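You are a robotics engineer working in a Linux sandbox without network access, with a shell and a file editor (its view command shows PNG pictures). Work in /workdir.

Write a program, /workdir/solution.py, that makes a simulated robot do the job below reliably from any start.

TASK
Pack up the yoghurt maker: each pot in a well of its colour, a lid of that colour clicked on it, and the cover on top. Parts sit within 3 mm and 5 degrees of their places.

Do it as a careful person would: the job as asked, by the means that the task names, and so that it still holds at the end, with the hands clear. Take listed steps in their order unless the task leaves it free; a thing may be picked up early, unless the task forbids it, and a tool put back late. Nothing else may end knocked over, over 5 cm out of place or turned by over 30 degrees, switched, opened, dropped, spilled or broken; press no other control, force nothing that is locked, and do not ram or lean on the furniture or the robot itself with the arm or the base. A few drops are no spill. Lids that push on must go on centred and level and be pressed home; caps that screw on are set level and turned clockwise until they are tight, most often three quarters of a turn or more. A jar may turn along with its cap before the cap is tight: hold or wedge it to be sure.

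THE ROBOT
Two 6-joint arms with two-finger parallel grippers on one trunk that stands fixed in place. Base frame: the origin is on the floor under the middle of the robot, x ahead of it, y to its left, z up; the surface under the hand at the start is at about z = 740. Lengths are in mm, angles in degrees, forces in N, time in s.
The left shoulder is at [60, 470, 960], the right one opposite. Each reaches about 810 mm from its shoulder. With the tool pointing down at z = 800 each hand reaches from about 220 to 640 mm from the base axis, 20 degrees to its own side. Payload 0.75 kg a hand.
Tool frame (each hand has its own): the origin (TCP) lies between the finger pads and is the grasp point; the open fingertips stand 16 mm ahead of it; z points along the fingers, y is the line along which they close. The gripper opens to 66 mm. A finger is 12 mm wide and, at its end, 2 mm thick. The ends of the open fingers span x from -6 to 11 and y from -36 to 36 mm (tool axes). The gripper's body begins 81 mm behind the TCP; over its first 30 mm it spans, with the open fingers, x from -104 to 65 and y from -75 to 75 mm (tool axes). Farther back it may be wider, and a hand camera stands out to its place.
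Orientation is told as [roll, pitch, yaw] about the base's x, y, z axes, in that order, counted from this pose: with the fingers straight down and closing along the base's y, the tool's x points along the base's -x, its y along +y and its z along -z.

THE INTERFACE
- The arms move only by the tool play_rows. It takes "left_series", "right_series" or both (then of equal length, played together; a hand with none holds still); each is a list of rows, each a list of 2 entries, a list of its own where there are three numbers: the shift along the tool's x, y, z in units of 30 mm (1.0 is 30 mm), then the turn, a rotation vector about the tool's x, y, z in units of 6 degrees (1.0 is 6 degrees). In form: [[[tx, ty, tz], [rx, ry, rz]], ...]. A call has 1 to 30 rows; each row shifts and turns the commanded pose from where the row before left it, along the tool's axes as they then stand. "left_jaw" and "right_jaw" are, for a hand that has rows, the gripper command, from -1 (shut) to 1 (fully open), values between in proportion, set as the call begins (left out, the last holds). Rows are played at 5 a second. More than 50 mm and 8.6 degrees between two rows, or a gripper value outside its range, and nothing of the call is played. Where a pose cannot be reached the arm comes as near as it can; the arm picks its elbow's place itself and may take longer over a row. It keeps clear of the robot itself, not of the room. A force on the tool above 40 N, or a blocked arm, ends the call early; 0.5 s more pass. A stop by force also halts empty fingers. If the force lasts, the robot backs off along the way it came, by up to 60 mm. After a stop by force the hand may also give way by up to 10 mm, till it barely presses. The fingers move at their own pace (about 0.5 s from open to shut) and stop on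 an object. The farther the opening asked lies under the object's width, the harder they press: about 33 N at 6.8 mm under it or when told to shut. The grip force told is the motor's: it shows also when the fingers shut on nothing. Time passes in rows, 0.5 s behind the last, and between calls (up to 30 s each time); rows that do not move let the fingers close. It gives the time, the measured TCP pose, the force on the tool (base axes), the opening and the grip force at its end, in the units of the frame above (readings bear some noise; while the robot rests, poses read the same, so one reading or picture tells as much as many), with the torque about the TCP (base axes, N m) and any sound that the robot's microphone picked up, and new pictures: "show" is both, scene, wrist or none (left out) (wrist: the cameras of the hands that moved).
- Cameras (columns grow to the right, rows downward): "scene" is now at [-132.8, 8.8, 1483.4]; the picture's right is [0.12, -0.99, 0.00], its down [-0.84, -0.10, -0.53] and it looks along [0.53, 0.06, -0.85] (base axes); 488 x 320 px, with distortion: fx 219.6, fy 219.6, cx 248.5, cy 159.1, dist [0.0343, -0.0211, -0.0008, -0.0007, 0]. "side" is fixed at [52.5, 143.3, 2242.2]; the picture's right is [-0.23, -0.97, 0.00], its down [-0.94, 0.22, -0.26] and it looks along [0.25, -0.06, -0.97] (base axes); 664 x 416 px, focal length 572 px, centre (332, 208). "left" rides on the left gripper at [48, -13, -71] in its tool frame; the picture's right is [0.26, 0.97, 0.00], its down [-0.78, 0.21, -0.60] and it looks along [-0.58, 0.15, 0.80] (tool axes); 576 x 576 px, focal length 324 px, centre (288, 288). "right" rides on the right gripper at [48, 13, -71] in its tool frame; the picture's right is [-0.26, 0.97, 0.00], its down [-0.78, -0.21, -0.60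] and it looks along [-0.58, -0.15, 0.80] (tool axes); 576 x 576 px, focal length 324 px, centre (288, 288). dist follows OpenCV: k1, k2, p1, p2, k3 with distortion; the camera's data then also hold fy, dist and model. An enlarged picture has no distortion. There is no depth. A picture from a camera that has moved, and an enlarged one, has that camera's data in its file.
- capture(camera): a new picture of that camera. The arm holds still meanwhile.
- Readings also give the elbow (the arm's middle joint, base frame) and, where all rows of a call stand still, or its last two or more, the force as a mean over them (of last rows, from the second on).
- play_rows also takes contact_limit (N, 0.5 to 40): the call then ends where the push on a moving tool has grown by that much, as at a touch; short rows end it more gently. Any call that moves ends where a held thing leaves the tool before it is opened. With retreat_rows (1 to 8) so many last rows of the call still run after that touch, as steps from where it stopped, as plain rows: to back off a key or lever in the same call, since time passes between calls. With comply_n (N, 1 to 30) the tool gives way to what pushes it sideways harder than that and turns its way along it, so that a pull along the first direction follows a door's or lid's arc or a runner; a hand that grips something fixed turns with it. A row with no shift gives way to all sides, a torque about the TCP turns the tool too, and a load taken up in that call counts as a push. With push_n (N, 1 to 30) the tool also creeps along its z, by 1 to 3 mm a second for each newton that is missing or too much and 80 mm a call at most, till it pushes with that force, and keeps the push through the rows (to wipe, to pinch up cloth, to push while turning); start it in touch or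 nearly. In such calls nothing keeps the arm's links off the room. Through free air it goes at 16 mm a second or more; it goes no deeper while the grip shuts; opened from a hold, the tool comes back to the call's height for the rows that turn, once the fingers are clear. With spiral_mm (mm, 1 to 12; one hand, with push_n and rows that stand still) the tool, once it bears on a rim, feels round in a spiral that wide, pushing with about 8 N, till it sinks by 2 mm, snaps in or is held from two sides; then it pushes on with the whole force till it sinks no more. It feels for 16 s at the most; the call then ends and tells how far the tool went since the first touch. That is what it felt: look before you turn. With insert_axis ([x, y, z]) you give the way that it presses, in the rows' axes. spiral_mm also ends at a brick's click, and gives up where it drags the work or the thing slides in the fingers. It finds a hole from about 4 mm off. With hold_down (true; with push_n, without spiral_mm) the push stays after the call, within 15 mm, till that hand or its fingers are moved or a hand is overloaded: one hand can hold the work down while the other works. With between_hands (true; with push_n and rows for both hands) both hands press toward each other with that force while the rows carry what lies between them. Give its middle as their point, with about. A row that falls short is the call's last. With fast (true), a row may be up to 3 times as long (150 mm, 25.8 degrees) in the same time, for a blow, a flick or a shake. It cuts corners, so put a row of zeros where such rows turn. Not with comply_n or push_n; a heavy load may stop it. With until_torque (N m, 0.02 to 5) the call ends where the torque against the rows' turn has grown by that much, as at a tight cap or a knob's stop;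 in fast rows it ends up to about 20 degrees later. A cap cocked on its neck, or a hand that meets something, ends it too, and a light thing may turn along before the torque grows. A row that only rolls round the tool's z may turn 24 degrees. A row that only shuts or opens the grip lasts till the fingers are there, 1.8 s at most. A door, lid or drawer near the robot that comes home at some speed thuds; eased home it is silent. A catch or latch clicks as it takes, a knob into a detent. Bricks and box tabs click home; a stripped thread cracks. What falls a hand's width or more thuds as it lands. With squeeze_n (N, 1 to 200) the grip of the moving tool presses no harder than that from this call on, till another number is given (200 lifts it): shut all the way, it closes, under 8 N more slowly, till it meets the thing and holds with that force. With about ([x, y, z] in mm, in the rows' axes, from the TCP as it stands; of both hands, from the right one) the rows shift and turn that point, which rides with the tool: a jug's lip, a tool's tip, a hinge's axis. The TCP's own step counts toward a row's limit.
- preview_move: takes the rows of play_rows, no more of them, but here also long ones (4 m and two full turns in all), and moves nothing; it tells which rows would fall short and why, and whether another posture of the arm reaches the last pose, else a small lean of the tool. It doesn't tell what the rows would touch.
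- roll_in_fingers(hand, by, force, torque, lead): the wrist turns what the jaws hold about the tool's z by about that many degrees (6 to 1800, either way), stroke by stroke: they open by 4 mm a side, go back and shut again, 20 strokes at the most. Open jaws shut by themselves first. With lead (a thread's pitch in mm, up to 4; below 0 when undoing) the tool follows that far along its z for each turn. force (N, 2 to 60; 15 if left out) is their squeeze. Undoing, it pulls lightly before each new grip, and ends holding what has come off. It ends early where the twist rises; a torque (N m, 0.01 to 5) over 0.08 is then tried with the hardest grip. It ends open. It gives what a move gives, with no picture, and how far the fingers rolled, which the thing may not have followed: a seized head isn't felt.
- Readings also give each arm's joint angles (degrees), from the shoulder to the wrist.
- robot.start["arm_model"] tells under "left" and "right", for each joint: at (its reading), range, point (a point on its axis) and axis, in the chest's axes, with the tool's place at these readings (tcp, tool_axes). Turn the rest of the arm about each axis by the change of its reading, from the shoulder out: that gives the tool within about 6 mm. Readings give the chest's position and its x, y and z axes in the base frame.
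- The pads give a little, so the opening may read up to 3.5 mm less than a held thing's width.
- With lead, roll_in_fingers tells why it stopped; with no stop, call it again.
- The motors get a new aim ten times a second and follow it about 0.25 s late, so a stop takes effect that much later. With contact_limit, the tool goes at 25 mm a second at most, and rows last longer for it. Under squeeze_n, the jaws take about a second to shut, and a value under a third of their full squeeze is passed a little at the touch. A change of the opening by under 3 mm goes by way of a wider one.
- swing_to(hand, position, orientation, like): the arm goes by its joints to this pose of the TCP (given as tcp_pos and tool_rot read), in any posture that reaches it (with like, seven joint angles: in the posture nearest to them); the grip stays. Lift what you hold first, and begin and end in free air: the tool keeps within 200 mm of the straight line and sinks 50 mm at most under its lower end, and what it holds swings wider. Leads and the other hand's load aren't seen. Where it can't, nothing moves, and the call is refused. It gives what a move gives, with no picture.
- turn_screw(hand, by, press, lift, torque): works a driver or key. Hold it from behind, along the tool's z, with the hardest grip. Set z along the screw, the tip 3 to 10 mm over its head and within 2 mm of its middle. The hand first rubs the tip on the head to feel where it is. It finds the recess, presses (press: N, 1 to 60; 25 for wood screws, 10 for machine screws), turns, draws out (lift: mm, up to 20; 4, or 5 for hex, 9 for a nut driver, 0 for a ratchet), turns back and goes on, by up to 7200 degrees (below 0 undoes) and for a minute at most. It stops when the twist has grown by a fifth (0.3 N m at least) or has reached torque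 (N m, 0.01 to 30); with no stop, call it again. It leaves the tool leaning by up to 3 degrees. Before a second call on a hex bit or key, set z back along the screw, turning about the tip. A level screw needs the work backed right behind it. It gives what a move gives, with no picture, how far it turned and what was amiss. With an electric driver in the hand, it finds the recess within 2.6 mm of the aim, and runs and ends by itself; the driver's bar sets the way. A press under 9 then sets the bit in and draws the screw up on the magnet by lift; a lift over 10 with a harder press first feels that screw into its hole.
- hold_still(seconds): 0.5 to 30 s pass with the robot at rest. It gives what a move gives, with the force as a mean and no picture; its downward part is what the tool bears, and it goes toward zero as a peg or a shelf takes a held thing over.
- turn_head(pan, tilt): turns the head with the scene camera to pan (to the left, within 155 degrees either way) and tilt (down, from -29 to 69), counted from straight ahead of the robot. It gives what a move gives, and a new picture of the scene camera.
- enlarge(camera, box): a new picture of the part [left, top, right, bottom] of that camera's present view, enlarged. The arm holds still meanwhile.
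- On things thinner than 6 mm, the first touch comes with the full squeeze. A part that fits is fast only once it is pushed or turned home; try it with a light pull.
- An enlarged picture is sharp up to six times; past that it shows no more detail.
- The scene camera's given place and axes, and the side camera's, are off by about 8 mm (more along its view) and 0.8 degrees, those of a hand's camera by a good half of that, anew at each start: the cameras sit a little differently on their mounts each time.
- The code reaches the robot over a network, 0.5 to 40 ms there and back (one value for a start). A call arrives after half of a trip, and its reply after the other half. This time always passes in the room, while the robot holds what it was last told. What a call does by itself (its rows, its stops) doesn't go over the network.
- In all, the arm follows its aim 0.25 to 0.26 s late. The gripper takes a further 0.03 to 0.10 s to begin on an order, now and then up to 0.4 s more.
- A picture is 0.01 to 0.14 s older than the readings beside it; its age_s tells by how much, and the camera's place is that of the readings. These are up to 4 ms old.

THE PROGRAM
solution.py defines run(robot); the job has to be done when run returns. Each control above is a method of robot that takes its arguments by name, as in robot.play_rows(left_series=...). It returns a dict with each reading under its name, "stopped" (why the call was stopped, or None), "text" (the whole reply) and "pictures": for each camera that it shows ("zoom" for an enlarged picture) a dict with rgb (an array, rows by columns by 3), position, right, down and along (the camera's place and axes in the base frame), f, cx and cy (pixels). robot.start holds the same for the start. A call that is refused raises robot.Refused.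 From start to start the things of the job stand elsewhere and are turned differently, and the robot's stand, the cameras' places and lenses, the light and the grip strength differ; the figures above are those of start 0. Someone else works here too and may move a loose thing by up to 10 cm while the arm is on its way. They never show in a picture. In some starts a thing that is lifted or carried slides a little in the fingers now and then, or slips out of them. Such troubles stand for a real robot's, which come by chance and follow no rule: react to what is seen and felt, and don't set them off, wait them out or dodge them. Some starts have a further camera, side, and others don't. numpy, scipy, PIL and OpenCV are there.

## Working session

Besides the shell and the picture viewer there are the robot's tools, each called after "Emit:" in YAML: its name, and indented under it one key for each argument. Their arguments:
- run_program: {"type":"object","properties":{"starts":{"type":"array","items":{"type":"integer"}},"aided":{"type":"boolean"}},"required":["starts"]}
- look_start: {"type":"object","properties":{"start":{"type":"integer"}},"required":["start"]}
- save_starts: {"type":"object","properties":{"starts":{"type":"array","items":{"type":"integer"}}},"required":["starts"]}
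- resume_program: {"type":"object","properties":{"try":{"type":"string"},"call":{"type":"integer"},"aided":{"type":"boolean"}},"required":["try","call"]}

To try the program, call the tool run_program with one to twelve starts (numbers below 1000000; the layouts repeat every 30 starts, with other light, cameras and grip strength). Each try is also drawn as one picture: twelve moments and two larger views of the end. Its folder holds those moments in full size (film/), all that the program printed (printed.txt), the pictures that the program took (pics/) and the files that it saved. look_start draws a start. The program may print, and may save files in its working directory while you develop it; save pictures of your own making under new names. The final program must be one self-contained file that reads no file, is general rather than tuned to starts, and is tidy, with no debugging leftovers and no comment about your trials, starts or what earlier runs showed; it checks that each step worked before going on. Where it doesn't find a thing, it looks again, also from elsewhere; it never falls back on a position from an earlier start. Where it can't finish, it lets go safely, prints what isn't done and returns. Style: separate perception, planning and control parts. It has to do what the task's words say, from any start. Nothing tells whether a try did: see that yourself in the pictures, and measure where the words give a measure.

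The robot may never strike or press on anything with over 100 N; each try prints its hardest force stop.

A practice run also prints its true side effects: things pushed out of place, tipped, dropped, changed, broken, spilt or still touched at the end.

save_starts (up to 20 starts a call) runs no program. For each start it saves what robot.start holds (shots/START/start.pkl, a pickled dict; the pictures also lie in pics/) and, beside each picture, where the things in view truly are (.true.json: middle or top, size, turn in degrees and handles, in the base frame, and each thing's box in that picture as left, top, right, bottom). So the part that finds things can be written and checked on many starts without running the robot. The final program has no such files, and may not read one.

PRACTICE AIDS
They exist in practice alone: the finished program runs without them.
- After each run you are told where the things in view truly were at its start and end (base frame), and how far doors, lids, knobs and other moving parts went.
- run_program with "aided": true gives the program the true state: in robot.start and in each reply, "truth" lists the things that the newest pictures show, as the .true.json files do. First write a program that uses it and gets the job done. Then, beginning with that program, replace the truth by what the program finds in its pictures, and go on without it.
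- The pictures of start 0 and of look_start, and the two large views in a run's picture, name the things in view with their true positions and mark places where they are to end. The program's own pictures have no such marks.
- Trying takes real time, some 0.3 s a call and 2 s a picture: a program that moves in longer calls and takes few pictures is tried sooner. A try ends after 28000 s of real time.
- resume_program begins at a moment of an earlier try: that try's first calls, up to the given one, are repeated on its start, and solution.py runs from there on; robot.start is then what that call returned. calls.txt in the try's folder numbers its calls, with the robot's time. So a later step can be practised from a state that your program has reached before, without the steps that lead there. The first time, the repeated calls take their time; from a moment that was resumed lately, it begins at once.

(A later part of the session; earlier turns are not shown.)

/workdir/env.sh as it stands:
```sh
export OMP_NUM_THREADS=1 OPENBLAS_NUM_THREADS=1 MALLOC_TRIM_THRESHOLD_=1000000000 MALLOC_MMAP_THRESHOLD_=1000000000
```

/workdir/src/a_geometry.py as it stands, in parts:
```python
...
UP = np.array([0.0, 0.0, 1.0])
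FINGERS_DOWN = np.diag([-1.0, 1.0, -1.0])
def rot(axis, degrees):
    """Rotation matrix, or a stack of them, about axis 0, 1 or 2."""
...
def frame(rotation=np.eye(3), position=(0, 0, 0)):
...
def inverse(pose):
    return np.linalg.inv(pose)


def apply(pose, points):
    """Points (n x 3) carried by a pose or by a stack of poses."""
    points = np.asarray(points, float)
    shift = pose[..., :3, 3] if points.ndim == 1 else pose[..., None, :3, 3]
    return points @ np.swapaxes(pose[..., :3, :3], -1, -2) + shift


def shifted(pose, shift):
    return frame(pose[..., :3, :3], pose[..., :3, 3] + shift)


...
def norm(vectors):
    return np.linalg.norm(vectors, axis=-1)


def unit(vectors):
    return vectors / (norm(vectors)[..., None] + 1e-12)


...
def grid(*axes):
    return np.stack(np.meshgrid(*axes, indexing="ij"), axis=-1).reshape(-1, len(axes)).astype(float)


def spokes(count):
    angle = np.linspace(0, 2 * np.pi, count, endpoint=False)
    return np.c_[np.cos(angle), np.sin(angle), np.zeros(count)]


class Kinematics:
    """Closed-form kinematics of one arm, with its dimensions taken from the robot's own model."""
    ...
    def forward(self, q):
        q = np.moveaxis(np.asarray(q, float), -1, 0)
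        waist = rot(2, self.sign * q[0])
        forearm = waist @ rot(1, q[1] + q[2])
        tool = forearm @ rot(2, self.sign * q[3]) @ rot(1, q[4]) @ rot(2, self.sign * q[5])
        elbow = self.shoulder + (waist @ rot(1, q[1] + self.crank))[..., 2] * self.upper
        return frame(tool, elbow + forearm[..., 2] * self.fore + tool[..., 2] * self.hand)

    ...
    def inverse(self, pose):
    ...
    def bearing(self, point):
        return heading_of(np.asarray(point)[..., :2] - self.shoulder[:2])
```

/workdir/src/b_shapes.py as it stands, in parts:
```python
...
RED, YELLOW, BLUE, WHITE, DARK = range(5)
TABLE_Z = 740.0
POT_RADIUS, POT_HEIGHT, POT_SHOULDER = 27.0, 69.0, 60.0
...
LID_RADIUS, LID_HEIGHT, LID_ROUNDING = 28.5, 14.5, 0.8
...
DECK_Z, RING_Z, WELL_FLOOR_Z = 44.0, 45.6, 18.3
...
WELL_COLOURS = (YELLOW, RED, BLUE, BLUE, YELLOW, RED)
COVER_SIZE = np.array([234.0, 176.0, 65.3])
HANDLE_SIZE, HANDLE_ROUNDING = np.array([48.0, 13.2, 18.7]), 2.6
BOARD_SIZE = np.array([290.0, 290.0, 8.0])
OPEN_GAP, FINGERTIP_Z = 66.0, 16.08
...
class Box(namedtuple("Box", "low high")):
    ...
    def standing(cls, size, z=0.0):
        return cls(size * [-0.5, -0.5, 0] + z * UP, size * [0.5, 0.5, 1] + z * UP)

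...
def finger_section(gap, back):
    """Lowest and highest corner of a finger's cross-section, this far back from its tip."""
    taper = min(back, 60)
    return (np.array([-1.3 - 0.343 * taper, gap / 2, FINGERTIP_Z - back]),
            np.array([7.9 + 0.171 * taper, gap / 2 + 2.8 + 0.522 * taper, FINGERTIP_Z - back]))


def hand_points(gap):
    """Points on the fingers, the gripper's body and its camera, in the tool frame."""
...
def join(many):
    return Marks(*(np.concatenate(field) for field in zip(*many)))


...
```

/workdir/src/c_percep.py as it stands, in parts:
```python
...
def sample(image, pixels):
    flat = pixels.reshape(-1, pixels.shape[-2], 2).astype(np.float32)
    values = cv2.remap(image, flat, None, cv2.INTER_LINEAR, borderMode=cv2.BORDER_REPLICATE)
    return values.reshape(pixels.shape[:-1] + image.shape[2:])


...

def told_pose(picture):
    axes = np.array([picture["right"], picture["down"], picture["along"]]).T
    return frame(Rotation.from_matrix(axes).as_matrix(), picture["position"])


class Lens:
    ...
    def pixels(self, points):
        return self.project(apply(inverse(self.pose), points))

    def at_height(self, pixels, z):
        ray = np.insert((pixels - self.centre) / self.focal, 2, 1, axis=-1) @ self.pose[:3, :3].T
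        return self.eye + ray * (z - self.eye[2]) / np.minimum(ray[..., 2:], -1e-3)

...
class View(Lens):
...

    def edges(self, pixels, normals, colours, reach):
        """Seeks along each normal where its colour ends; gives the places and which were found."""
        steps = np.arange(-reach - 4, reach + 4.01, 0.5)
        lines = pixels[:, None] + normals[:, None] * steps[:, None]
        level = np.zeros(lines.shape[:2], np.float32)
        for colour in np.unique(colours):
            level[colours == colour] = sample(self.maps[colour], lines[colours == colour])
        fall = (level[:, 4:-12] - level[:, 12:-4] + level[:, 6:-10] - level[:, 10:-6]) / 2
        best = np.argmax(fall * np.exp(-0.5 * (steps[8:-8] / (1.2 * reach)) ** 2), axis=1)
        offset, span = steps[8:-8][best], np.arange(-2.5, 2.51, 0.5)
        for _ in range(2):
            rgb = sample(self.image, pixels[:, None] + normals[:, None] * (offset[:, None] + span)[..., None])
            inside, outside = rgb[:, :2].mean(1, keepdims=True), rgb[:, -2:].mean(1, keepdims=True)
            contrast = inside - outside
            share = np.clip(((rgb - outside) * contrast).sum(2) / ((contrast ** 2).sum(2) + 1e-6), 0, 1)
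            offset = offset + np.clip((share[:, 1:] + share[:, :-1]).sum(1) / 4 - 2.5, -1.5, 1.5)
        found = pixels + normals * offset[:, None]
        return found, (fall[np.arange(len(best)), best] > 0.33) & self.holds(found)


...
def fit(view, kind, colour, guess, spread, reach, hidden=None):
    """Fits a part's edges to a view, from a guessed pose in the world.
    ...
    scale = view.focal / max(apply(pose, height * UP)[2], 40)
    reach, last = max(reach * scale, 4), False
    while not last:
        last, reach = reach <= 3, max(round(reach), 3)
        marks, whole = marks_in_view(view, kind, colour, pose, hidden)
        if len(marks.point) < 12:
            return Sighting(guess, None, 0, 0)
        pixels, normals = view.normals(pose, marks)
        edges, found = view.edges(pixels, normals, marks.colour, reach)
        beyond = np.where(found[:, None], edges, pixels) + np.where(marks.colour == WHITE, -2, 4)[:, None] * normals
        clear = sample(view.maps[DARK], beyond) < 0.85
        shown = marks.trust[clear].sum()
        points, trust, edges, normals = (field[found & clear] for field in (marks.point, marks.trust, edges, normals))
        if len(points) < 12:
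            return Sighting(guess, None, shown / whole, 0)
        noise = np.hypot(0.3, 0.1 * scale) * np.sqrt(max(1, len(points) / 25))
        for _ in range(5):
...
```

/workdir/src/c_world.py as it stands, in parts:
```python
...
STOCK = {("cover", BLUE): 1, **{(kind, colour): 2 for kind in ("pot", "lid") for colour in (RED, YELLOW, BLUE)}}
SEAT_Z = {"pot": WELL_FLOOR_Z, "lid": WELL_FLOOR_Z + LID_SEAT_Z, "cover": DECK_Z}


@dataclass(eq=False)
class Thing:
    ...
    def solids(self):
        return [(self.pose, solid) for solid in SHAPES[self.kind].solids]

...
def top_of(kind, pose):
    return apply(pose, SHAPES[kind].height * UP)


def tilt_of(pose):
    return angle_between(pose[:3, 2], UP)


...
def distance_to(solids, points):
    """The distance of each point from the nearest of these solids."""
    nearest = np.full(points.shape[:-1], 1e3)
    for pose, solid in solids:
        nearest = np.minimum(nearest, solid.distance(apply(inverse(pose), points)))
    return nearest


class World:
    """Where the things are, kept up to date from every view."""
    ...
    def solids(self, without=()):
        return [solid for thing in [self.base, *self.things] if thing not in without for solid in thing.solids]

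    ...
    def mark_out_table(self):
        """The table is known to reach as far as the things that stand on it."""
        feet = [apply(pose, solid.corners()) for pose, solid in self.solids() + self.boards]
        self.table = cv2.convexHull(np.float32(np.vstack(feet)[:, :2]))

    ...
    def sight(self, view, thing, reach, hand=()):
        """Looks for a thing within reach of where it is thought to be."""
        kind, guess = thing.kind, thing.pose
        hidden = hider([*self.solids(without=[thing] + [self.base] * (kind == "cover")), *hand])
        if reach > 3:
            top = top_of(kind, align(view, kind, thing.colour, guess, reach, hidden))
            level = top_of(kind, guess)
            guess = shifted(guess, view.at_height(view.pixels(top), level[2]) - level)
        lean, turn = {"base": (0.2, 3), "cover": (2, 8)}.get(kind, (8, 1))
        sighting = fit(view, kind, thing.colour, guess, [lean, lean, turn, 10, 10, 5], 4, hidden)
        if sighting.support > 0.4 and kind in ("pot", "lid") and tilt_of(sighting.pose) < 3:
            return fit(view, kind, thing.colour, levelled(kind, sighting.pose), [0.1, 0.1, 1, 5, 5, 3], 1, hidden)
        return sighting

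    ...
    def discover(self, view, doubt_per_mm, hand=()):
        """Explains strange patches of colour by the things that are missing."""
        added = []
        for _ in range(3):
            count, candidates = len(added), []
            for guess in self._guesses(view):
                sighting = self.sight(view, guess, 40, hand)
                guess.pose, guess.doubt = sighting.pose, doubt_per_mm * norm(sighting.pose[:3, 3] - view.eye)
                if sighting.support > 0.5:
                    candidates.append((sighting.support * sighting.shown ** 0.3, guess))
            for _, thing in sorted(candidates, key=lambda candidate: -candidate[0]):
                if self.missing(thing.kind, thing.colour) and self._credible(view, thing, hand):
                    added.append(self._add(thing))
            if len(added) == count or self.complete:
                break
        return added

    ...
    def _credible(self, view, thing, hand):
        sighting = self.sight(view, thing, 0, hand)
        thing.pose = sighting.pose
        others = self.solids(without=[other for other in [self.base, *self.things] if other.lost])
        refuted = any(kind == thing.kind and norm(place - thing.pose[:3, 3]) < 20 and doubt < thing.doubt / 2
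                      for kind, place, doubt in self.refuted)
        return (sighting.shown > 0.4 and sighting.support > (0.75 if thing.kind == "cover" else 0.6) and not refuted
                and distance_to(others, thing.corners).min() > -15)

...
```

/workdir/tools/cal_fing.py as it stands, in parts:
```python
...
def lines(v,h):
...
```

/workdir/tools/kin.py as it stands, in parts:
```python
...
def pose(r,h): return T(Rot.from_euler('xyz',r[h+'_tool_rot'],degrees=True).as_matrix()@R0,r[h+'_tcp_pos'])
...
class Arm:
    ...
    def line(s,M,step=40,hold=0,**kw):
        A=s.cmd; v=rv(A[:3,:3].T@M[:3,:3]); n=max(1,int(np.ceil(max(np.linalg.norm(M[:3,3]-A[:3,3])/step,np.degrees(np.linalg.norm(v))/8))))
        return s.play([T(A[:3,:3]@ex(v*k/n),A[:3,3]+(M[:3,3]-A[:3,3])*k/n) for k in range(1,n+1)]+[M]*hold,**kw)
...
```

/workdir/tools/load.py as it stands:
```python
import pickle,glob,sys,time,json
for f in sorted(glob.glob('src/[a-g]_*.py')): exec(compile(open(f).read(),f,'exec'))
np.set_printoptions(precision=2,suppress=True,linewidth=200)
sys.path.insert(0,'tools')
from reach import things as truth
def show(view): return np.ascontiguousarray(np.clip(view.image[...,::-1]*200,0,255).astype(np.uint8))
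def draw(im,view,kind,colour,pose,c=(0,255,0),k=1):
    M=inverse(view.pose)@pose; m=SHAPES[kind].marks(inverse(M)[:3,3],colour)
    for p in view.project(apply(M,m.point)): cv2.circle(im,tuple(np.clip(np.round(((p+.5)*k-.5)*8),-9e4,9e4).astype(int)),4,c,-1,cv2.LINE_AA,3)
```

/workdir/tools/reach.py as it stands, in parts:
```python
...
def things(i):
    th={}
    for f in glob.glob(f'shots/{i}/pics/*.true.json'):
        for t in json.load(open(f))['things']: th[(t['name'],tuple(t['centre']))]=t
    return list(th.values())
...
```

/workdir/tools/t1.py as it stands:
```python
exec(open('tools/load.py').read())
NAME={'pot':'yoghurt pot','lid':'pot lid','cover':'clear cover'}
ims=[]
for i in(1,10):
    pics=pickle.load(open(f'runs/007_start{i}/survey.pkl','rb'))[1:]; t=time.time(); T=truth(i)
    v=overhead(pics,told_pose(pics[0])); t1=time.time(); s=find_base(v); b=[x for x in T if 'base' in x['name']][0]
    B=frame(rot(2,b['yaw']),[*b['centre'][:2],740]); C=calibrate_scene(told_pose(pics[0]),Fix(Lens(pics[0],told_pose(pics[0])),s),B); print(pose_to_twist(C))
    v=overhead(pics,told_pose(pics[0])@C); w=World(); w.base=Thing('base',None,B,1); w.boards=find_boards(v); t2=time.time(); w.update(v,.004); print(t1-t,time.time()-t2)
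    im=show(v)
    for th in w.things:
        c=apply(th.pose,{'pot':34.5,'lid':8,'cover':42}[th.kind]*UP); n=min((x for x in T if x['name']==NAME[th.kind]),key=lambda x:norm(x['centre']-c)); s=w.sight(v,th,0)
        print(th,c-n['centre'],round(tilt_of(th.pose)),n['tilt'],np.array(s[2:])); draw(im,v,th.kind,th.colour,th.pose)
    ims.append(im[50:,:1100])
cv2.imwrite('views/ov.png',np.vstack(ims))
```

View /workdir/views/ov.png

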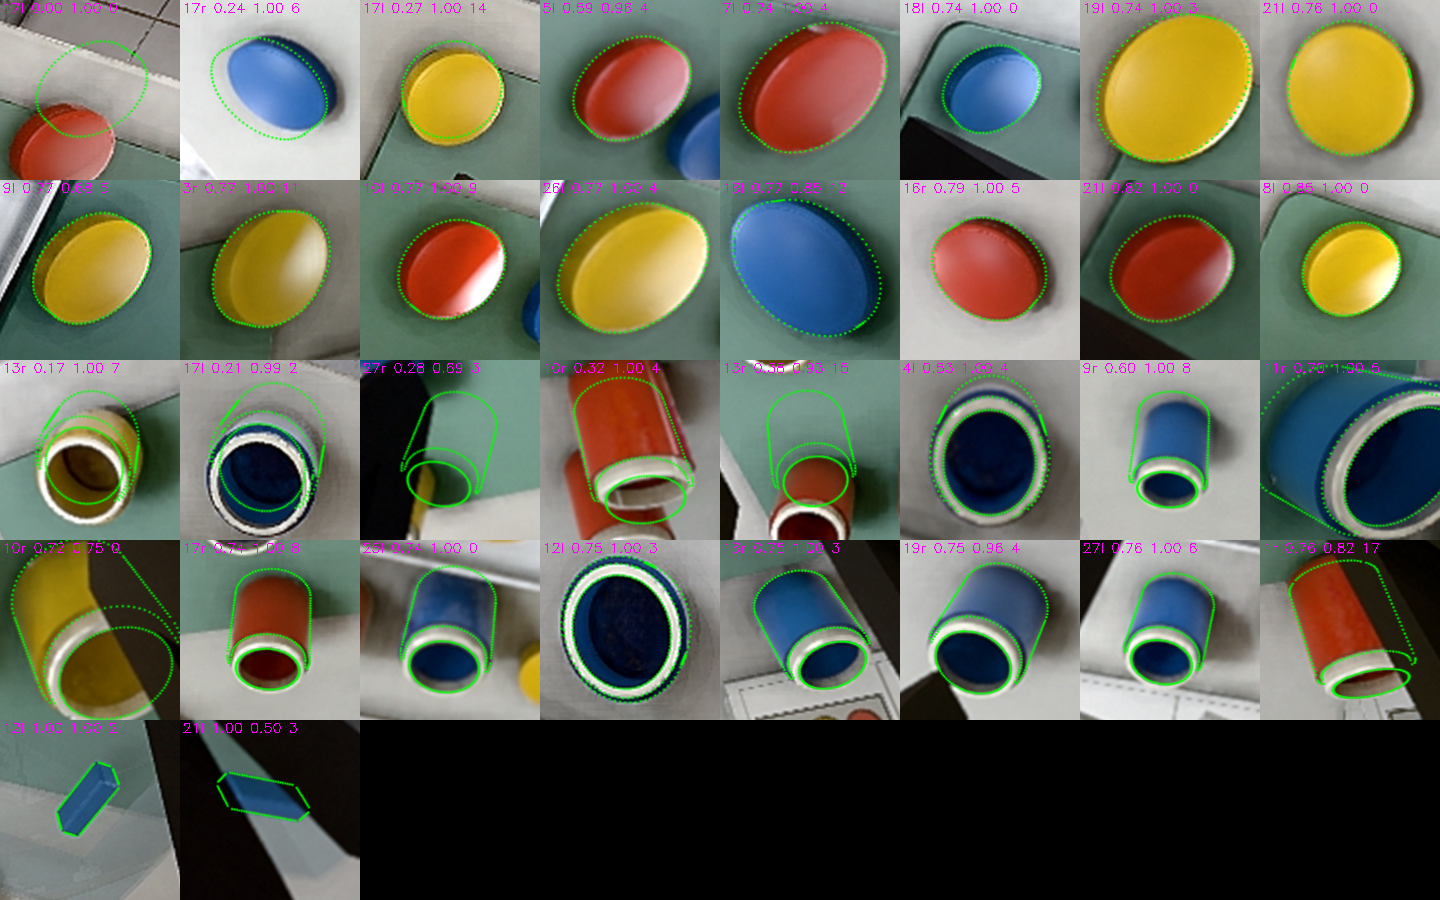

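```bash
cd /workdir; . ./env.sh; python - <<'E'
s=open('src/c_percep.py').read()
s=s.replace('''        fall = (level[:, 4:-12] - level[:, 12:-4] + level[:, 6:-10] - level[:, 10:-6]) / 2
''','''        fall, glare = ((a[:, 4:-12] - a[:, 12:-4] + a[:, 6:-10] - a[:, 10:-6]) / 2 for a in (level, sample(self.image, lines)))
        glare = glare.max(2) * (sample(self.maps[DARK], lines[:, 14:-2]) < 0.5) * (colours < WHITE)[:, None]
        fall = np.maximum(fall, 0.45 * np.tanh(glare / 0.3))
''')
open('src/c_percep.py','w').write(s)
s=open('src/c_world.py').read()
s=s.replace('''        lean, turn = {"base": (0.2, 3), "cover": (2, 8)}.get(kind, (8, 1))
        sighting = fit(view, kind, thing.colour, guess, [lean, lean, turn, 10, 10, 5], 4, hidden)
''','''        lean, turn = {"base": (0.2, 3), "cover": (2, 8)}.get(kind, (8, 1))
        rise = 5 if norm(guess[:3, 3] - view.eye) < NEAR else 0.7
        sighting = fit(view, kind, thing.colour, guess, [lean, lean, turn, 10, 10, rise], 4, hidden)
''').replace("[0.1, 0.1, 1, 5, 5, 3]","[0.1, 0.1, 1, 5, 5, rise]")
s=s.replace('''"cover": DECK_Z}
''','''"cover": DECK_Z}
NEAR = 300.0  # only from nearer than this does a part's size in the picture tell its height
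''')
s=s.replace('''                sighting = self.sight(view, guess, 40, hand)
                guess.pose, guess.doubt = sighting.pose, doubt_per_mm * norm(sighting.pose[:3, 3] - view.eye)
                if sighting.support > 0.5:
''','''                sighting = self.sight(view, guess, 40, hand)
                guess.pose, guess.doubt = sighting.pose, doubt_per_mm * norm(sighting.pose[:3, 3] - view.eye)
                if sighting.support > 0.4:
''')
s=s.replace('''        sighting = self.sight(view, thing, 0, hand)
        thing.pose = sighting.pose
''','''        foot = thing.pose[:3, 3]
        if norm(foot - view.eye) > NEAR:
            rest = self.ground(foot) if tilt_of(thing.pose) < 5 else TABLE_Z + 5
            top = top_of(thing.kind, thing.pose)
            thing.pose = shifted(thing.pose, view.at_height(view.pixels(top), top[2] + rest - foot[2]) - top)
        sighting = self.sight(view, thing, 0, hand)
        thing.pose = sighting.pose
''')
open('src/c_world.py','w').write(s)
E
python tools/t1.py; python tools/t2.py
cat > src/d_plan.py <<'E'
# ======================================================================================
# Planning
# ======================================================================================

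REACH = 594.0  # of the wrist from the shoulder
SAFE_Z = 865.0  # hand and load travel above this
HOVER, LIFT = 90.0, 70.0
GRIP_POINT = np.array([2.5, 0, 8])
PITCHES = np.arange(-45, 61, 7.5)
TURNS = {"pot": np.arange(0, 360, 10), "lid": np.arange(0, 360, 10), "cover": np.array([0, 180])}
WIDTH = {"pot": 2 * POT_RADIUS, "lid": 2 * LID_RADIUS, "cover": HANDLE_SIZE[1]}
GRASP_GAP = {"pot": OPEN_GAP, "lid": OPEN_GAP, "cover": 36.0}
RELEASE_GAP = {"pot": 61.0, "lid": 63.0, "cover": 30.0}
IMPOSSIBLE = 1e3

# The arm takes a thing with this grip (the tool's pose in the thing's frame) and sets it down at goal.
Move = namedtuple("Move", "cost arm thing grip goal")


def grips(kind):
    """Tool poses in a part's frame, by pitch and by turn about the part's axis."""
    rotation = rot(1, -PITCHES) @ FINGERS_DOWN
    tips = np.array(finger_section(0, 0)) * [1, 0, 1] - GRIP_POINT
    dip = -(rotation @ tips.T)[:, 2].min(1)
    height = {"pot": np.full(len(dip), 51.0), "lid": dip + 2.2, "cover": dip + COVER_SIZE[2] + 2.5}[kind]
    upright = frame(rotation, height[:, None] * UP - rotation @ GRIP_POINT)
    return frame(rot(2, TURNS[kind])) @ upright[:, None]


def backed(tool, distance):
    return shifted(tool, -distance * tool[..., :3, 2])


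def joint_strain(kinematics, tools):
    """How awkward these tool poses are for the arm."""
    joints = kinematics.inverse(tools)
    reach = norm(kinematics.wrist(tools))
    low, high = kinematics.limits.T
    possible = ((joints > low + 7) & (joints < high - 7)).all(-1) & (joints[..., 4] > 14) & (reach < REACH)
    possible &= (abs(joints[..., 3]) < 80) & (norm(kinematics.wrist(tools)[..., :2]) > 130)
    strain = (joints[..., 3] / 40) ** 2 + (joints[..., 5] / 110) ** 2 + np.maximum(reach - 575, 0) / 25
    return np.where(possible, strain, IMPOSSIBLE)


class Planner:
    def __init__(self, world, arms):
        self.world, self.arms = world, arms

    def strain(self, arm, tools, thing, gap):
        """The cost of coming in to and going out from each tool pose, with the fingers this far apart."""
        stations = np.stack([tools, backed(tools, 14), backed(tools, 35), backed(tools, HOVER),
                             shifted(tools, 25 * UP), shifted(tools, LIFT * UP)], axis=-3)
        cost = joint_strain(arm.kinematics, stations).max(-1)
        possible = cost < IMPOSSIBLE
        if possible.any():
            points = apply(stations[possible], hand_points(gap)).reshape(possible.sum(), -1, 3)
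            middle = tools[possible][:, :3, 3].mean(0)
            near = [solid for solid in self.world.solids(without=[thing]) if distance_to([solid], middle) < 210]
            low = points[..., 2] < SAFE_Z - 15
            room, floor = np.full((2, *low.shape), 50.0)
            room[low] = distance_to(near, points[low])
            low = points[..., 2] < TABLE_Z + 20
            floor[low] = np.minimum(distance_to(self.world.boards, points[low]), points[low][:, 2] - TABLE_Z)
            beside_board = (points[..., 2] < TABLE_Z + BOARD_SIZE[2] - 3) & (points[..., 2] > TABLE_Z - 9)
            edge = np.where(beside_board, floor, 50.0)
            edge[beside_board] = distance_to(self.world.boards, points[beside_board])
            room, edge = room.min(1), edge.min(1)
            body = np.where(np.tile(hand_points(gap)[:, 2] < -20, 6), floor, 50).min(1)
            cost[possible] += np.where((room < 1.5) | (body < 8), IMPOSSIBLE,
                                       6 * np.exp(-room / 4) + 4 * np.exp(-np.maximum(edge, -3) / 4))
        return cost

    def transfer(self, thing, start, goal, pitch_cost):
        """The best way for either arm to take a thing from start to goal."""
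        all_grips, moves = grips(thing.kind), []
        for arm in self.arms:
            put = self.strain(arm, goal @ all_grips, thing, RELEASE_GAP[thing.kind]).min(1) + pitch_cost
            take = np.full(all_grips.shape[:2], IMPOSSIBLE)
            useful = put < IMPOSSIBLE
            take[useful] = self.strain(arm, start @ all_grips[useful], thing, GRASP_GAP[thing.kind])
            cost = take + put[:, None]
            best = np.unravel_index(cost.argmin(), cost.shape)
            moves.append(Move(cost[best], arm, thing, all_grips[best], goal))
        return min(moves, key=lambda move: move.cost)

    def packing(self, thing, seat):
        """The next move that brings a thing to its seat: straight there, or to where the other grip is possible."""
        steep = (PITCHES / 22) ** 2 + IMPOSSIBLE * (abs(PITCHES) > 40)
        best = self.transfer(thing, thing.pose, seat, steep)
        if best.cost < 8 or thing.kind == "cover":
            return best
        for spot in self.spots(thing, seat):
            second = self.transfer(thing, spot, seat, steep)
            if second.cost + 6 < best.cost:
                first = self.transfer(thing, thing.pose, spot, (PITCHES / 40) ** 2)
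                if first.cost + second.cost + 6 < best.cost:
                    best = first._replace(cost=first.cost + second.cost + 6)
        return best

    def spots(self, thing, seat, count=5):
        """Free, flat places within good reach of the arms that are nearest to the thing and to its seat."""
        world = self.world
        places = grid(np.arange(260, world.base.pose[0, 3] + 61, 15), np.arange(-450, 800, 15), [TABLE_Z])
        places = places[[cv2.pointPolygonTest(world.table, place, True) > 38 for place in places[:, :2].tolist()]]
        ground = world.ground(places[:, None] + spokes(12) * 44)
        places[:, 2] = ground[:, 0]
        room = distance_to(world.solids(without=[thing]), places + 5 * UP) - LID_RADIUS
        shoulders = np.array([arm.kinematics.shoulder[:2] for arm in self.arms])
        cost = 3 * np.exp(-room / 20) + IMPOSSIBLE * ((np.ptp(ground, axis=1) > 0) | (room < 20))
        for end, ease in ((thing.pose, 130), (seat, 60)):
            span = norm(places[:, :2] - shoulders[norm(shoulders - end[:2, 3]).argmin()])
            cost += (np.maximum(span - max(540, norm(shoulders - end[:2, 3]).min() - 40), 0) / ease) ** 2
            cost += norm(places[:, :2] - end[:2, 3]) / 1000 + np.maximum(380 - span, 0) / 60
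        for _ in range(count):
            if cost.min() < IMPOSSIBLE:
                place = places[cost.argmin()]
                cost = cost + IMPOSSIBLE * (norm(places - place) < 50)
                yield frame(position=place)

    def setting_down(self, arm, goal):
        """The goal, turned about its axis as best suits the grip that the arm has; None if no turn does."""
        goals = goal @ frame(rot(2, TURNS[arm.load.kind]))
        cost = self.strain(arm, goals @ arm.grip, arm.load, RELEASE_GAP[arm.load.kind])
        return goals[cost.argmin()] if cost.min() < IMPOSSIBLE else None

    def route(self, arm, tool):
        """Legs of a joint path: up, across above everything, and down to the tool pose."""
        kinematics, points = arm.kinematics, hand_points(arm.gap)
        if arm.load:
            points = np.vstack([points, apply(inverse(arm.load.pose @ arm.grip), arm.load.corners)])
        start, end = (raised(kinematics, pose, points) for pose in (arm.tool, tool))
        across = np.linspace(kinematics.inverse(start), kinematics.inverse(end), 25)
        while apply(kinematics.forward(across), points)[..., 2].min() < SAFE_Z - 12:
            across[:, 1] -= np.sin(np.linspace(0, np.pi, 25)) ** 0.5
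        return [straight(kinematics, arm.tool, start), across, straight(kinematics, end, tool)]

    def viewpoint(self, arm, target, distance, pitch, turn):
        """A tool pose from which the hand's camera sees the target from this far away, or farther; or None."""
        rotation = rot(2, arm.kinematics.bearing(target)) @ rot(1, -pitch) @ FINGERS_DOWN @ rot(2, turn)
        sights = np.arange(distance, 800, 20)[:, None] * unit(np.array([0, -0.15, 1]))
        tools = frame(rotation, target - apply(arm.mount, sights) @ rotation.T)
        good = joint_strain(arm.kinematics, tools) < IMPOSSIBLE
        good &= apply(tools, hand_points(OPEN_GAP))[..., 2].min(1) > SAFE_Z
        return tools[good][0] if good.any() else None


def raised(kinematics, tool, points):
    """The pose lifted till the points that ride on it are at travel height, and drawn in if the arm needs that."""
    tool = shifted(tool, max(SAFE_Z - apply(tool, points)[:, 2].min(), 0) * UP)
    wrist = kinematics.wrist(tool)
    excess = max(norm(wrist[:2]) - np.sqrt(max(REACH ** 2 - wrist[2] ** 2, 0)), 0)
    return shifted(tool, -excess * unit(wrist * [1, 1, 0]))


def straight(kinematics, start, end):
    """The joint path along a straight line."""
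    turn = Rotation.from_matrix(start[:3, :3].T @ end[:3, :3]).as_rotvec()
    share = np.linspace(0, 1, 12)[:, None]
    return kinematics.inverse(frame(start[:3, :3] @ Rotation.from_rotvec(share * turn).as_matrix(),
                                    start[:3, 3] + share * (end[:3, 3] - start[:3, 3])))


def parked(kinematics):
    """High above the shoulder, where the hand is out of the other's way and hides nothing."""
    return frame(rot(1, -25) @ FINGERS_DOWN, kinematics.shoulder + [300, 0, 215])


E
cat > tools/t3.py <<'E'
exec(open('tools/load.py').read())
KIND={'yoghurt pot':'pot','pot lid':'lid','clear cover':'cover'}
class A: pass
rng=np.random.default_rng(0)
for i in map(int,sys.argv[1:]) if sys.argv[1:] else range(30):
    s=pickle.load(open(f'shots/{i}/start.pkl','rb')); T=truth(i); b=[x for x in T if 'base' in x['name']][0]; t0=time.time()
    w=World(); w.base=Thing('base',None,frame(rot(2,b['yaw']),[*b['centre'][:2],740]),1); arms=[]
    for h in('left','right'): a=A(); a.side=h; a.kinematics=Kinematics(s,h); arms.append(a)
    for t in T:
        if t['name'] in KIND: k=KIND[t['name']]; w.things.append(Thing(k,sum(x.kind==k for x in w.things)%3,frame(rot(2,t['yaw']),np.array(t['centre'])-t['size'][2]/2*UP),1))
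        if 'board' in t['name']: w.boards.append((frame(rot(2,t['yaw']),[*t['centre'][:2],740]),Box.standing(np.array(t['size']))))
    w.mark_out_table(); P=Planner(w,arms); out=[]; done=set()
    for kind in('pot','lid','cover'):
        todo=list(range(6)) if kind!='cover' else[None]
        while todo and len(out)<40:
            for well in todo:
                seat=w.seat(kind,well); m=min((P.packing(t,seat) for t in w.things if t.kind==kind and t not in done and(well is None or t.colour==WELL_COLOURS[well])),key=lambda m:m.cost)
                if m.cost<IMPOSSIBLE: break
                out.append('skip')
            else: out.append('FAIL'); break
            pitch=np.degrees(np.arcsin(m.grip[2,0])) ; m.thing.pose=m.goal
            if m.goal is seat: todo.remove(well); done.add(m.thing)
            out.append(f"{m.arm.side[0].upper() if m.goal is seat else m.arm.side[0]}{-pitch:.0f}:{m.cost:.0f}")
    print(i,len(out),' '.join(out),'%.0fs'%(time.time()-t0))
E
python tools/t3.py
```

```text
[-0.11 -0.26  0.65  2.72 -9.9   4.87]
5.657431125640869 4.195726156234741
cover [-4.9  -2.52  0.1 ] 4 0 [1. 1.]
blue lid [-1.05 -0.78 -0.18] 0 0 [1.   0.99]
blue lid [-1.42 -2.27  0.12] 0 0 [0.99 0.96]
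red lid [-1.94 -5.37 -1.12] 0 0 [1. 1.]
red pot [-0.01 -0.92 -0.  ] 0 0 [1.   0.85]
red lid [-1.08 -1.66 -0.06] 0 0 [1.   0.86]
blue pot [-0.52 -0.05 -0.06] 0 0 [1.   0.84]
yellow pot [-1.81 -1.99  0.68] 11 10 [1.   0.81]
yellow pot [-1.2   0.71 -0.02] 0 0 [1.   0.87]
yellow lid [-1.7 -1.5  0. ] 0 0 [0.99 0.81]
yellow lid [-2.82 -1.8  -0.17] 0 0 [0.61 0.92]
blue pot [-0.72 -1.06 -0.  ] 0 0 [0.99 0.8 ]
red pot [ 1.39 -0.24 -2.5 ] 20 19 [1.  0.7]
[-0.15  0.35 -0.2  -7.47 -6.46 10.24]
0.5255773067474365 4.1382715702056885
cover [-5.03 -3.7   0.14] 4 0 [1. 1.]
yellow lid [-8.27 -3.09  0.11] 0 0 [1.   0.99]
yellow lid [-2.15 -2.18  0.41] 0 0 [1.   0.98]
blue lid [-1.47 -2.94  0.88] 0 0 [1.   0.99]
blue lid [-6.29 -1.64  0.53] 0 0 [1.   0.98]
red lid [ 1.9  -7.1   0.36] 0 0 [1.   0.93]
red lid [-5.65 -0.88  0.23] 0 0 [1.   0.87]
yellow pot [ 2.1  -3.06  0.02] 0 0 [1.   0.87]
yellow pot [ 3.02 -4.28  0.02] 0 0 [1.   0.86]
red pot [ 2.79 -2.6   0.01] 0 0 [0.99 0.84]
blue pot [ 1.95 -4.37  0.18] 0 0 [1.   0.81]
blue pot [ 1.4  -2.25 -0.78] 15 14 [1.   0.71]
red pot [ 1.74 -2.82 -2.08] 18 15 [1.  0.7]
pot [0.16 0.47 0.58 0.71 0.81 0.87] 112
lid [0.19 0.59 0.67 0.86 0.94 0.98] 105
cover [1. 1. 1. 1. 1. 1.] 2
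0 18 R30:4 r7:8 L15:2 L38:5 r-0:8 L15:2 r38:8 L-0:1 r45:10 L15:2 L-0:2 L7:2 L22:5 L-0:2 r7:8 L7:2 L22:3 L7:1 16s
1 15 L-0:1 L22:3 L-0:1 r30:8 L-0:1 L22:3 L30:6 L7:2 L-0:2 L-0:2 L-0:2 r-0:8 L7:2 L-0:2 L-0:1 10s
2 18 L7:1 r7:7 L7:1 L22:3 R30:4 l45:12 L7:1 r22:8 L7:1 r-0:8 L7:2 L-0:2 L-0:2 L-0:2 r7:8 L7:2 L38:7 L-0:1 14s
3 18 r22:8 L7:1 L38:7 r22:8 L7:1 r15:9 L22:2 r45:10 L22:3 skip FAIL L7:2 L-0:2 L-0:2 L7:2 L22:3 L7:0 L-0:1 15s
4 17 R7:1 R15:3 R30:4 R22:3 skip r38:12 skip L15:2 skip FAIL R7:2 R22:3 L30:7 L-0:2 L7:1 L22:6 L22:3 8s
5 15 R22:3 R-38:7 L38:6 R15:2 R38:4 skip FAIL L22:3 L7:3 L7:2 L7:2 R30:5 r7:8 L30:2 L7:1 8s
6 18 r-0:9 L22:3 L30:4 r-0:9 L22:3 R38:4 r30:9 L22:3 l45:12 L-0:1 L15:2 L-0:2 L-0:2 L7:2 r7:8 L15:2 L7:2 L-0:1 16s
7 15 R22:3 R38:7 L-0:1 R15:2 R30:4 r-0:10 L30:4 L22:3 L7:2 L7:2 L7:2 R30:6 r-0:10 L30:4 L7:0 9s
8 20 r7:7 L7:1 L22:2 L-0:1 r15:7 L7:1 skip r30:8 skip L-0:1 skip FAIL L7:2 L7:2 L-0:2 L-0:2 L38:5 r15:8 L-0:2 L-0:2 18s
9 21 L22:3 r15:7 L7:1 r-0:7 L7:1 r7:7 L7:1 skip l45:12 skip L7:1 skip FAIL L38:7 L-0:2 L7:2 L7:2 r-0:6 L-0:0 L38:7 L-0:1 19s
10 15 L15:2 L-0:1 L7:1 L15:2 L30:6 skip FAIL L7:2 L-0:2 L-0:2 L-0:2 r-0:8 L-0:2 L-0:0 L-0:1 9s
11 15 L-0:1 L-0:1 L15:2 L22:3 r45:11 L-0:1 r7:7 L-0:1 L15:2 L-0:2 L-0:2 L-0:2 L38:7 L30:6 L-0:1 9s
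12 16 R15:2 R22:4 L38:6 R38:4 r22:8 L7:1 r15:9 L22:3 L15:2 R30:4 L38:7 L-0:2 r15:9 L7:2 L22:5 L15:1 6s
13 15 R22:3 R-38:8 L38:6 R38:4 R-30:5 r-0:13 L38:7 R30:4 L7:2 L7:2 L7:2 R30:6 r-0:10 L30:4 L7:1 6s
14 15 R30:4 R38:7 L-0:1 R15:2 L38:7 r-0:9 L22:3 L22:3 L7:2 L7:2 L22:6 R-30:6 r7:10 L30:4 L7:1 13s
15 18 L22:2 r22:9 L22:3 r22:9 L22:3 r22:9 L22:3 L-0:1 skip FAIL L22:3 L15:2 L7:2 L7:2 r22:8 L-0:2 L22:2 L15:2 14s
16 17 r-0:8 L7:2 L-0:1 L7:1 r30:8 L-0:1 r30:8 L-0:1 L38:6 L-0:2 L-0:2 L7:2 L7:2 r-0:8 L7:2 L-0:2 L-0:0 18s
17 16 R22:3 r7:8 L7:2 L-0:1 R30:4 R30:3 r-0:7 L-0:1 L38:5 L7:2 L7:2 L7:2 R-30:6 r7:8 L7:2 L7:1 15s
18 21 L7:1 r22:8 L7:1 L30:3 L30:5 r45:9 L-0:1 l45:11 L-0:1 L7:2 L7:2 L-0:2 skip r15:8 skip L-0:2 skip L22:3 skip FAIL L-0:0 38s
19 16 L30:3 R38:7 r-0:10 L30:4 R38:5 R38:4 r-0:10 L30:4 R22:3 L7:2 L7:2 L7:2 L30:4 r-0:10 L30:4 L7:1 9s
20 16 L15:2 L38:7 L15:2 L38:7 skip skip FAIL L-0:2 L-0:2 L-0:2 L-0:2 r-0:6 L-0:0 r-0:6 L-0:0 L-0:0 13s
21 22 L22:3 r-0:9 L22:3 r-0:9 L22:3 R38:5 skip r7:9 skip L22:3 skip FAIL r-0:9 L22:3 L15:2 L7:2 L7:2 r7:7 L22:1 r-0:9 L22:3 L7:1 14s
22 19 L22:3 r7:7 L7:1 L30:4 R-30:6 skip r45:11 skip L7:1 skip FAIL L15:2 L-0:2 L-0:2 L7:2 r22:7 L-0:0 L7:2 L-0:0 19s
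23 15 L22:2 L-0:1 L7:1 L15:2 r-0:7 L-0:1 L-0:1 L-0:2 L-0:2 L-0:2 L-7:2 r7:8 L-0:2 L7:2 L-0:1 9s
24 20 r15:8 L15:2 r15:8 L15:2 L-0:1 L-0:1 r30:8 L-0:1 r22:7 L-0:1 r22:8 L15:2 L7:2 L7:2 L-0:2 r-0:8 L7:2 r-0:8 L7:2 L-0:0 24s
25 14 R38:5 R22:2 L22:3 r30:14 L38:7 R30:4 R15:2 R38:7 L-0:2 L7:2 L15:2 R-30:6 R15:3 L-0:1 5s
26 16 r-0:8 L15:2 R30:4 R15:2 L15:2 r30:9 L15:2 R22:3 L-0:2 L-0:2 L-0:2 L7:2 r7:8 L7:2 R22:3 L-0:1 11s
27 14 r-0:7 L7:1 L-30:5 L15:2 R38:5 R30:3 R15:2 L22:3 L-0:2 L-0:2 L-0:2 L30:4 R22:5 L-0:1 9s
28 15 L22:3 r-0:8 L22:2 L-0:1 R15:2 R-30:6 r-0:8 L22:2 L7:2 L-0:2 L-0:2 L7:2 R-30:6 L-30:6 L-0:1 8s
29 15 R22:3 R-38:8 L38:7 R15:2 skip skip FAIL L22:3 L7:2 L7:2 L7:2 R30:4 r-0:7 L22:1 L7:1 9s
```

```bash
cd /workdir; . ./env.sh; python - <<'E'
s=open('src/c_percep.py').read()
s=s.replace('''        fall, glare = ((a[:, 4:-12] - a[:, 12:-4] + a[:, 6:-10] - a[:, 10:-6]) / 2 for a in (level, sample(self.image, lines)))
        glare = glare.max(2) * (sample(self.maps[DARK], lines[:, 14:-2]) < 0.5) * (colours < WHITE)[:, None]
        fall = np.maximum(fall, 0.45 * np.tanh(glare / 0.3))
''','''        fall = falling(level)
        if glare:
            dimming = falling(sample(self.image, lines)).max(2) * (sample(self.maps[DARK], lines[:, 14:-2]) < 0.5)
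            fall = np.maximum(fall, 0.45 * np.tanh(dimming / 0.3))
''').replace('''def edges(self, pixels, normals, colours, reach):
        """Seeks along each normal where its colour ends; gives the places and which were found."""''','''def edges(self, pixels, normals, colours, reach, glare):
        """Seeks along each normal where its colour, or glare on it, ends; gives the places and which were found."""''').replace("marks.colour, reach)","marks.colour, reach, glare=kind == \"lid\")").replace('''def told_pose(''','''def falling(lines):
    return (lines[:, 4:-12] - lines[:, 12:-4] + lines[:, 6:-10] - lines[:, 10:-6]) / 2


def told_pose(''')
open('src/c_percep.py','w').write(s)
s=open('tools/t3.py').read()
s=s.replace("else: out.append('FAIL'); break","""else:
                out.append('FAIL')
                for t in w.things:
                    if t.kind==kind and t not in done:
                        print('   left over',t.pose[:3,3],[int(norm(t.pose[:2,3]-a.kinematics.shoulder[:2])) for a in arms],[[(p,round(c)) for p,c in zip(PITCHES.tolist(),P.strain(a,t.pose@grips(kind),t,66).min(1)) if c<999] for a in arms],[sp[:2,3] for sp in P.spots(t,seat)])
                break""")
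open('tools/t3.py','w').write(s)
E
python tools/t3.py 3 4 5 8 9 10 15 18 20 21 22 29 | grep left
```

```text
   left over [ 724.  -116.   739.5] [885, 752] [[], []] [array([470.,  30.]), array([530.,  30.]), array([455., -30.]), array([320., 360.]), array([425., 405.])]
   left over [ 739.  -218.   739.5] [966, 724] [[], []] [array([335., 180.]), array([395., 450.]), array([ 515., -120.]), array([ 410., -195.]), array([ 485., -165.])]
   left over [ 463.  -368.   744.5] [929, 415] [[], [(-45.0, 1), (-37.5, 0), (-30.0, 0), (-22.5, 0), (-15.0, 0), (-7.5, 0), (0.0, 0), (7.5, 0), (15.0, 0), (22.5, 0), (30.0, 2), (37.5, 2), (45.0, 2), (52.5, 2), (60.0, 3)]] [array([380., 285.]), array([335., 315.]), array([380., 345.]), array([ 350., -180.]), array([ 500., -120.])]
   left over [643.   27.  747.5] [732, 766] [[], []] [array([410.,  30.]), array([455., 525.]), array([485., 420.]), array([455., 660.]), array([470., 585.])]
   left over [ 715.  -123.   739.5] [883, 741] [[], []] [array([350., -15.]), array([410., -15.]), array([380., -60.]), array([440., -60.]), array([ 410., -105.])]
   left over [688.   70.  739.5] [744, 828] [[], []] [array([500., 165.]), array([470., 105.]), array([425.,  60.]), array([380.,  30.]), array([350.,  75.])]
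   left over [695.  -98.  739.5] [851, 735] [[], []] [array([395., 150.]), array([410., 210.]), array([440., 255.]), array([530.,  30.]), array([440., 360.])]
   left over [668. 265. 740.] [641, 953] [[], []] [array([575., 435.]), array([395.,  30.]), array([440., 435.]), array([515., 420.]), array([365., 195.])]
   left over [ 718.  -151.   739.5] [904, 731] [[], []] [array([440.,  30.]), array([500.,  30.]), array([440., -30.]), array([350., -90.]), array([410., -75.])]
   left over [690.  -65.  739.5] [826, 748] [[], []] [array([440.,  30.]), array([500.,  30.]), array([440., -30.]), array([350., -90.]), array([410., -75.])]
   left over [ 762.  -260.   739.5] [1012, 732] [[], []] [array([410., -75.]), array([ 410., -135.]), array([ 410., -195.]), array([575., -75.]), array([ 470., -210.])]
   left over [638.    0.  739.5] [744, 744] [[], []] [array([500., 375.]), array([440., 375.]), array([380., -15.]), array([425., 675.]), array([440., -15.])]
   left over [ 431.  -291.   747.5] [846, 411] [[], [(-45.0, 1), (-37.5, 0), (-30.0, 0), (-22.5, 0), (-15.0, 0), (-7.5, 0), (0.0, 0), (7.5, 0), (15.0, 0), (22.5, 0), (30.0, 2), (37.5, 2), (45.0, 2), (52.5, 2), (60.0, 3)]] [array([ 515., -120.]), array([350., 450.]), array([ 410., -225.]), array([ 500., -180.]), array([ 470., -225.])]
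   left over [ 747.  -207.   739.5] [964, 735] [[], []] [array([350., 450.]), array([ 515., -120.]), array([ 500., -180.]), array([ 455., -210.]), array([ 350., -285.])]
```

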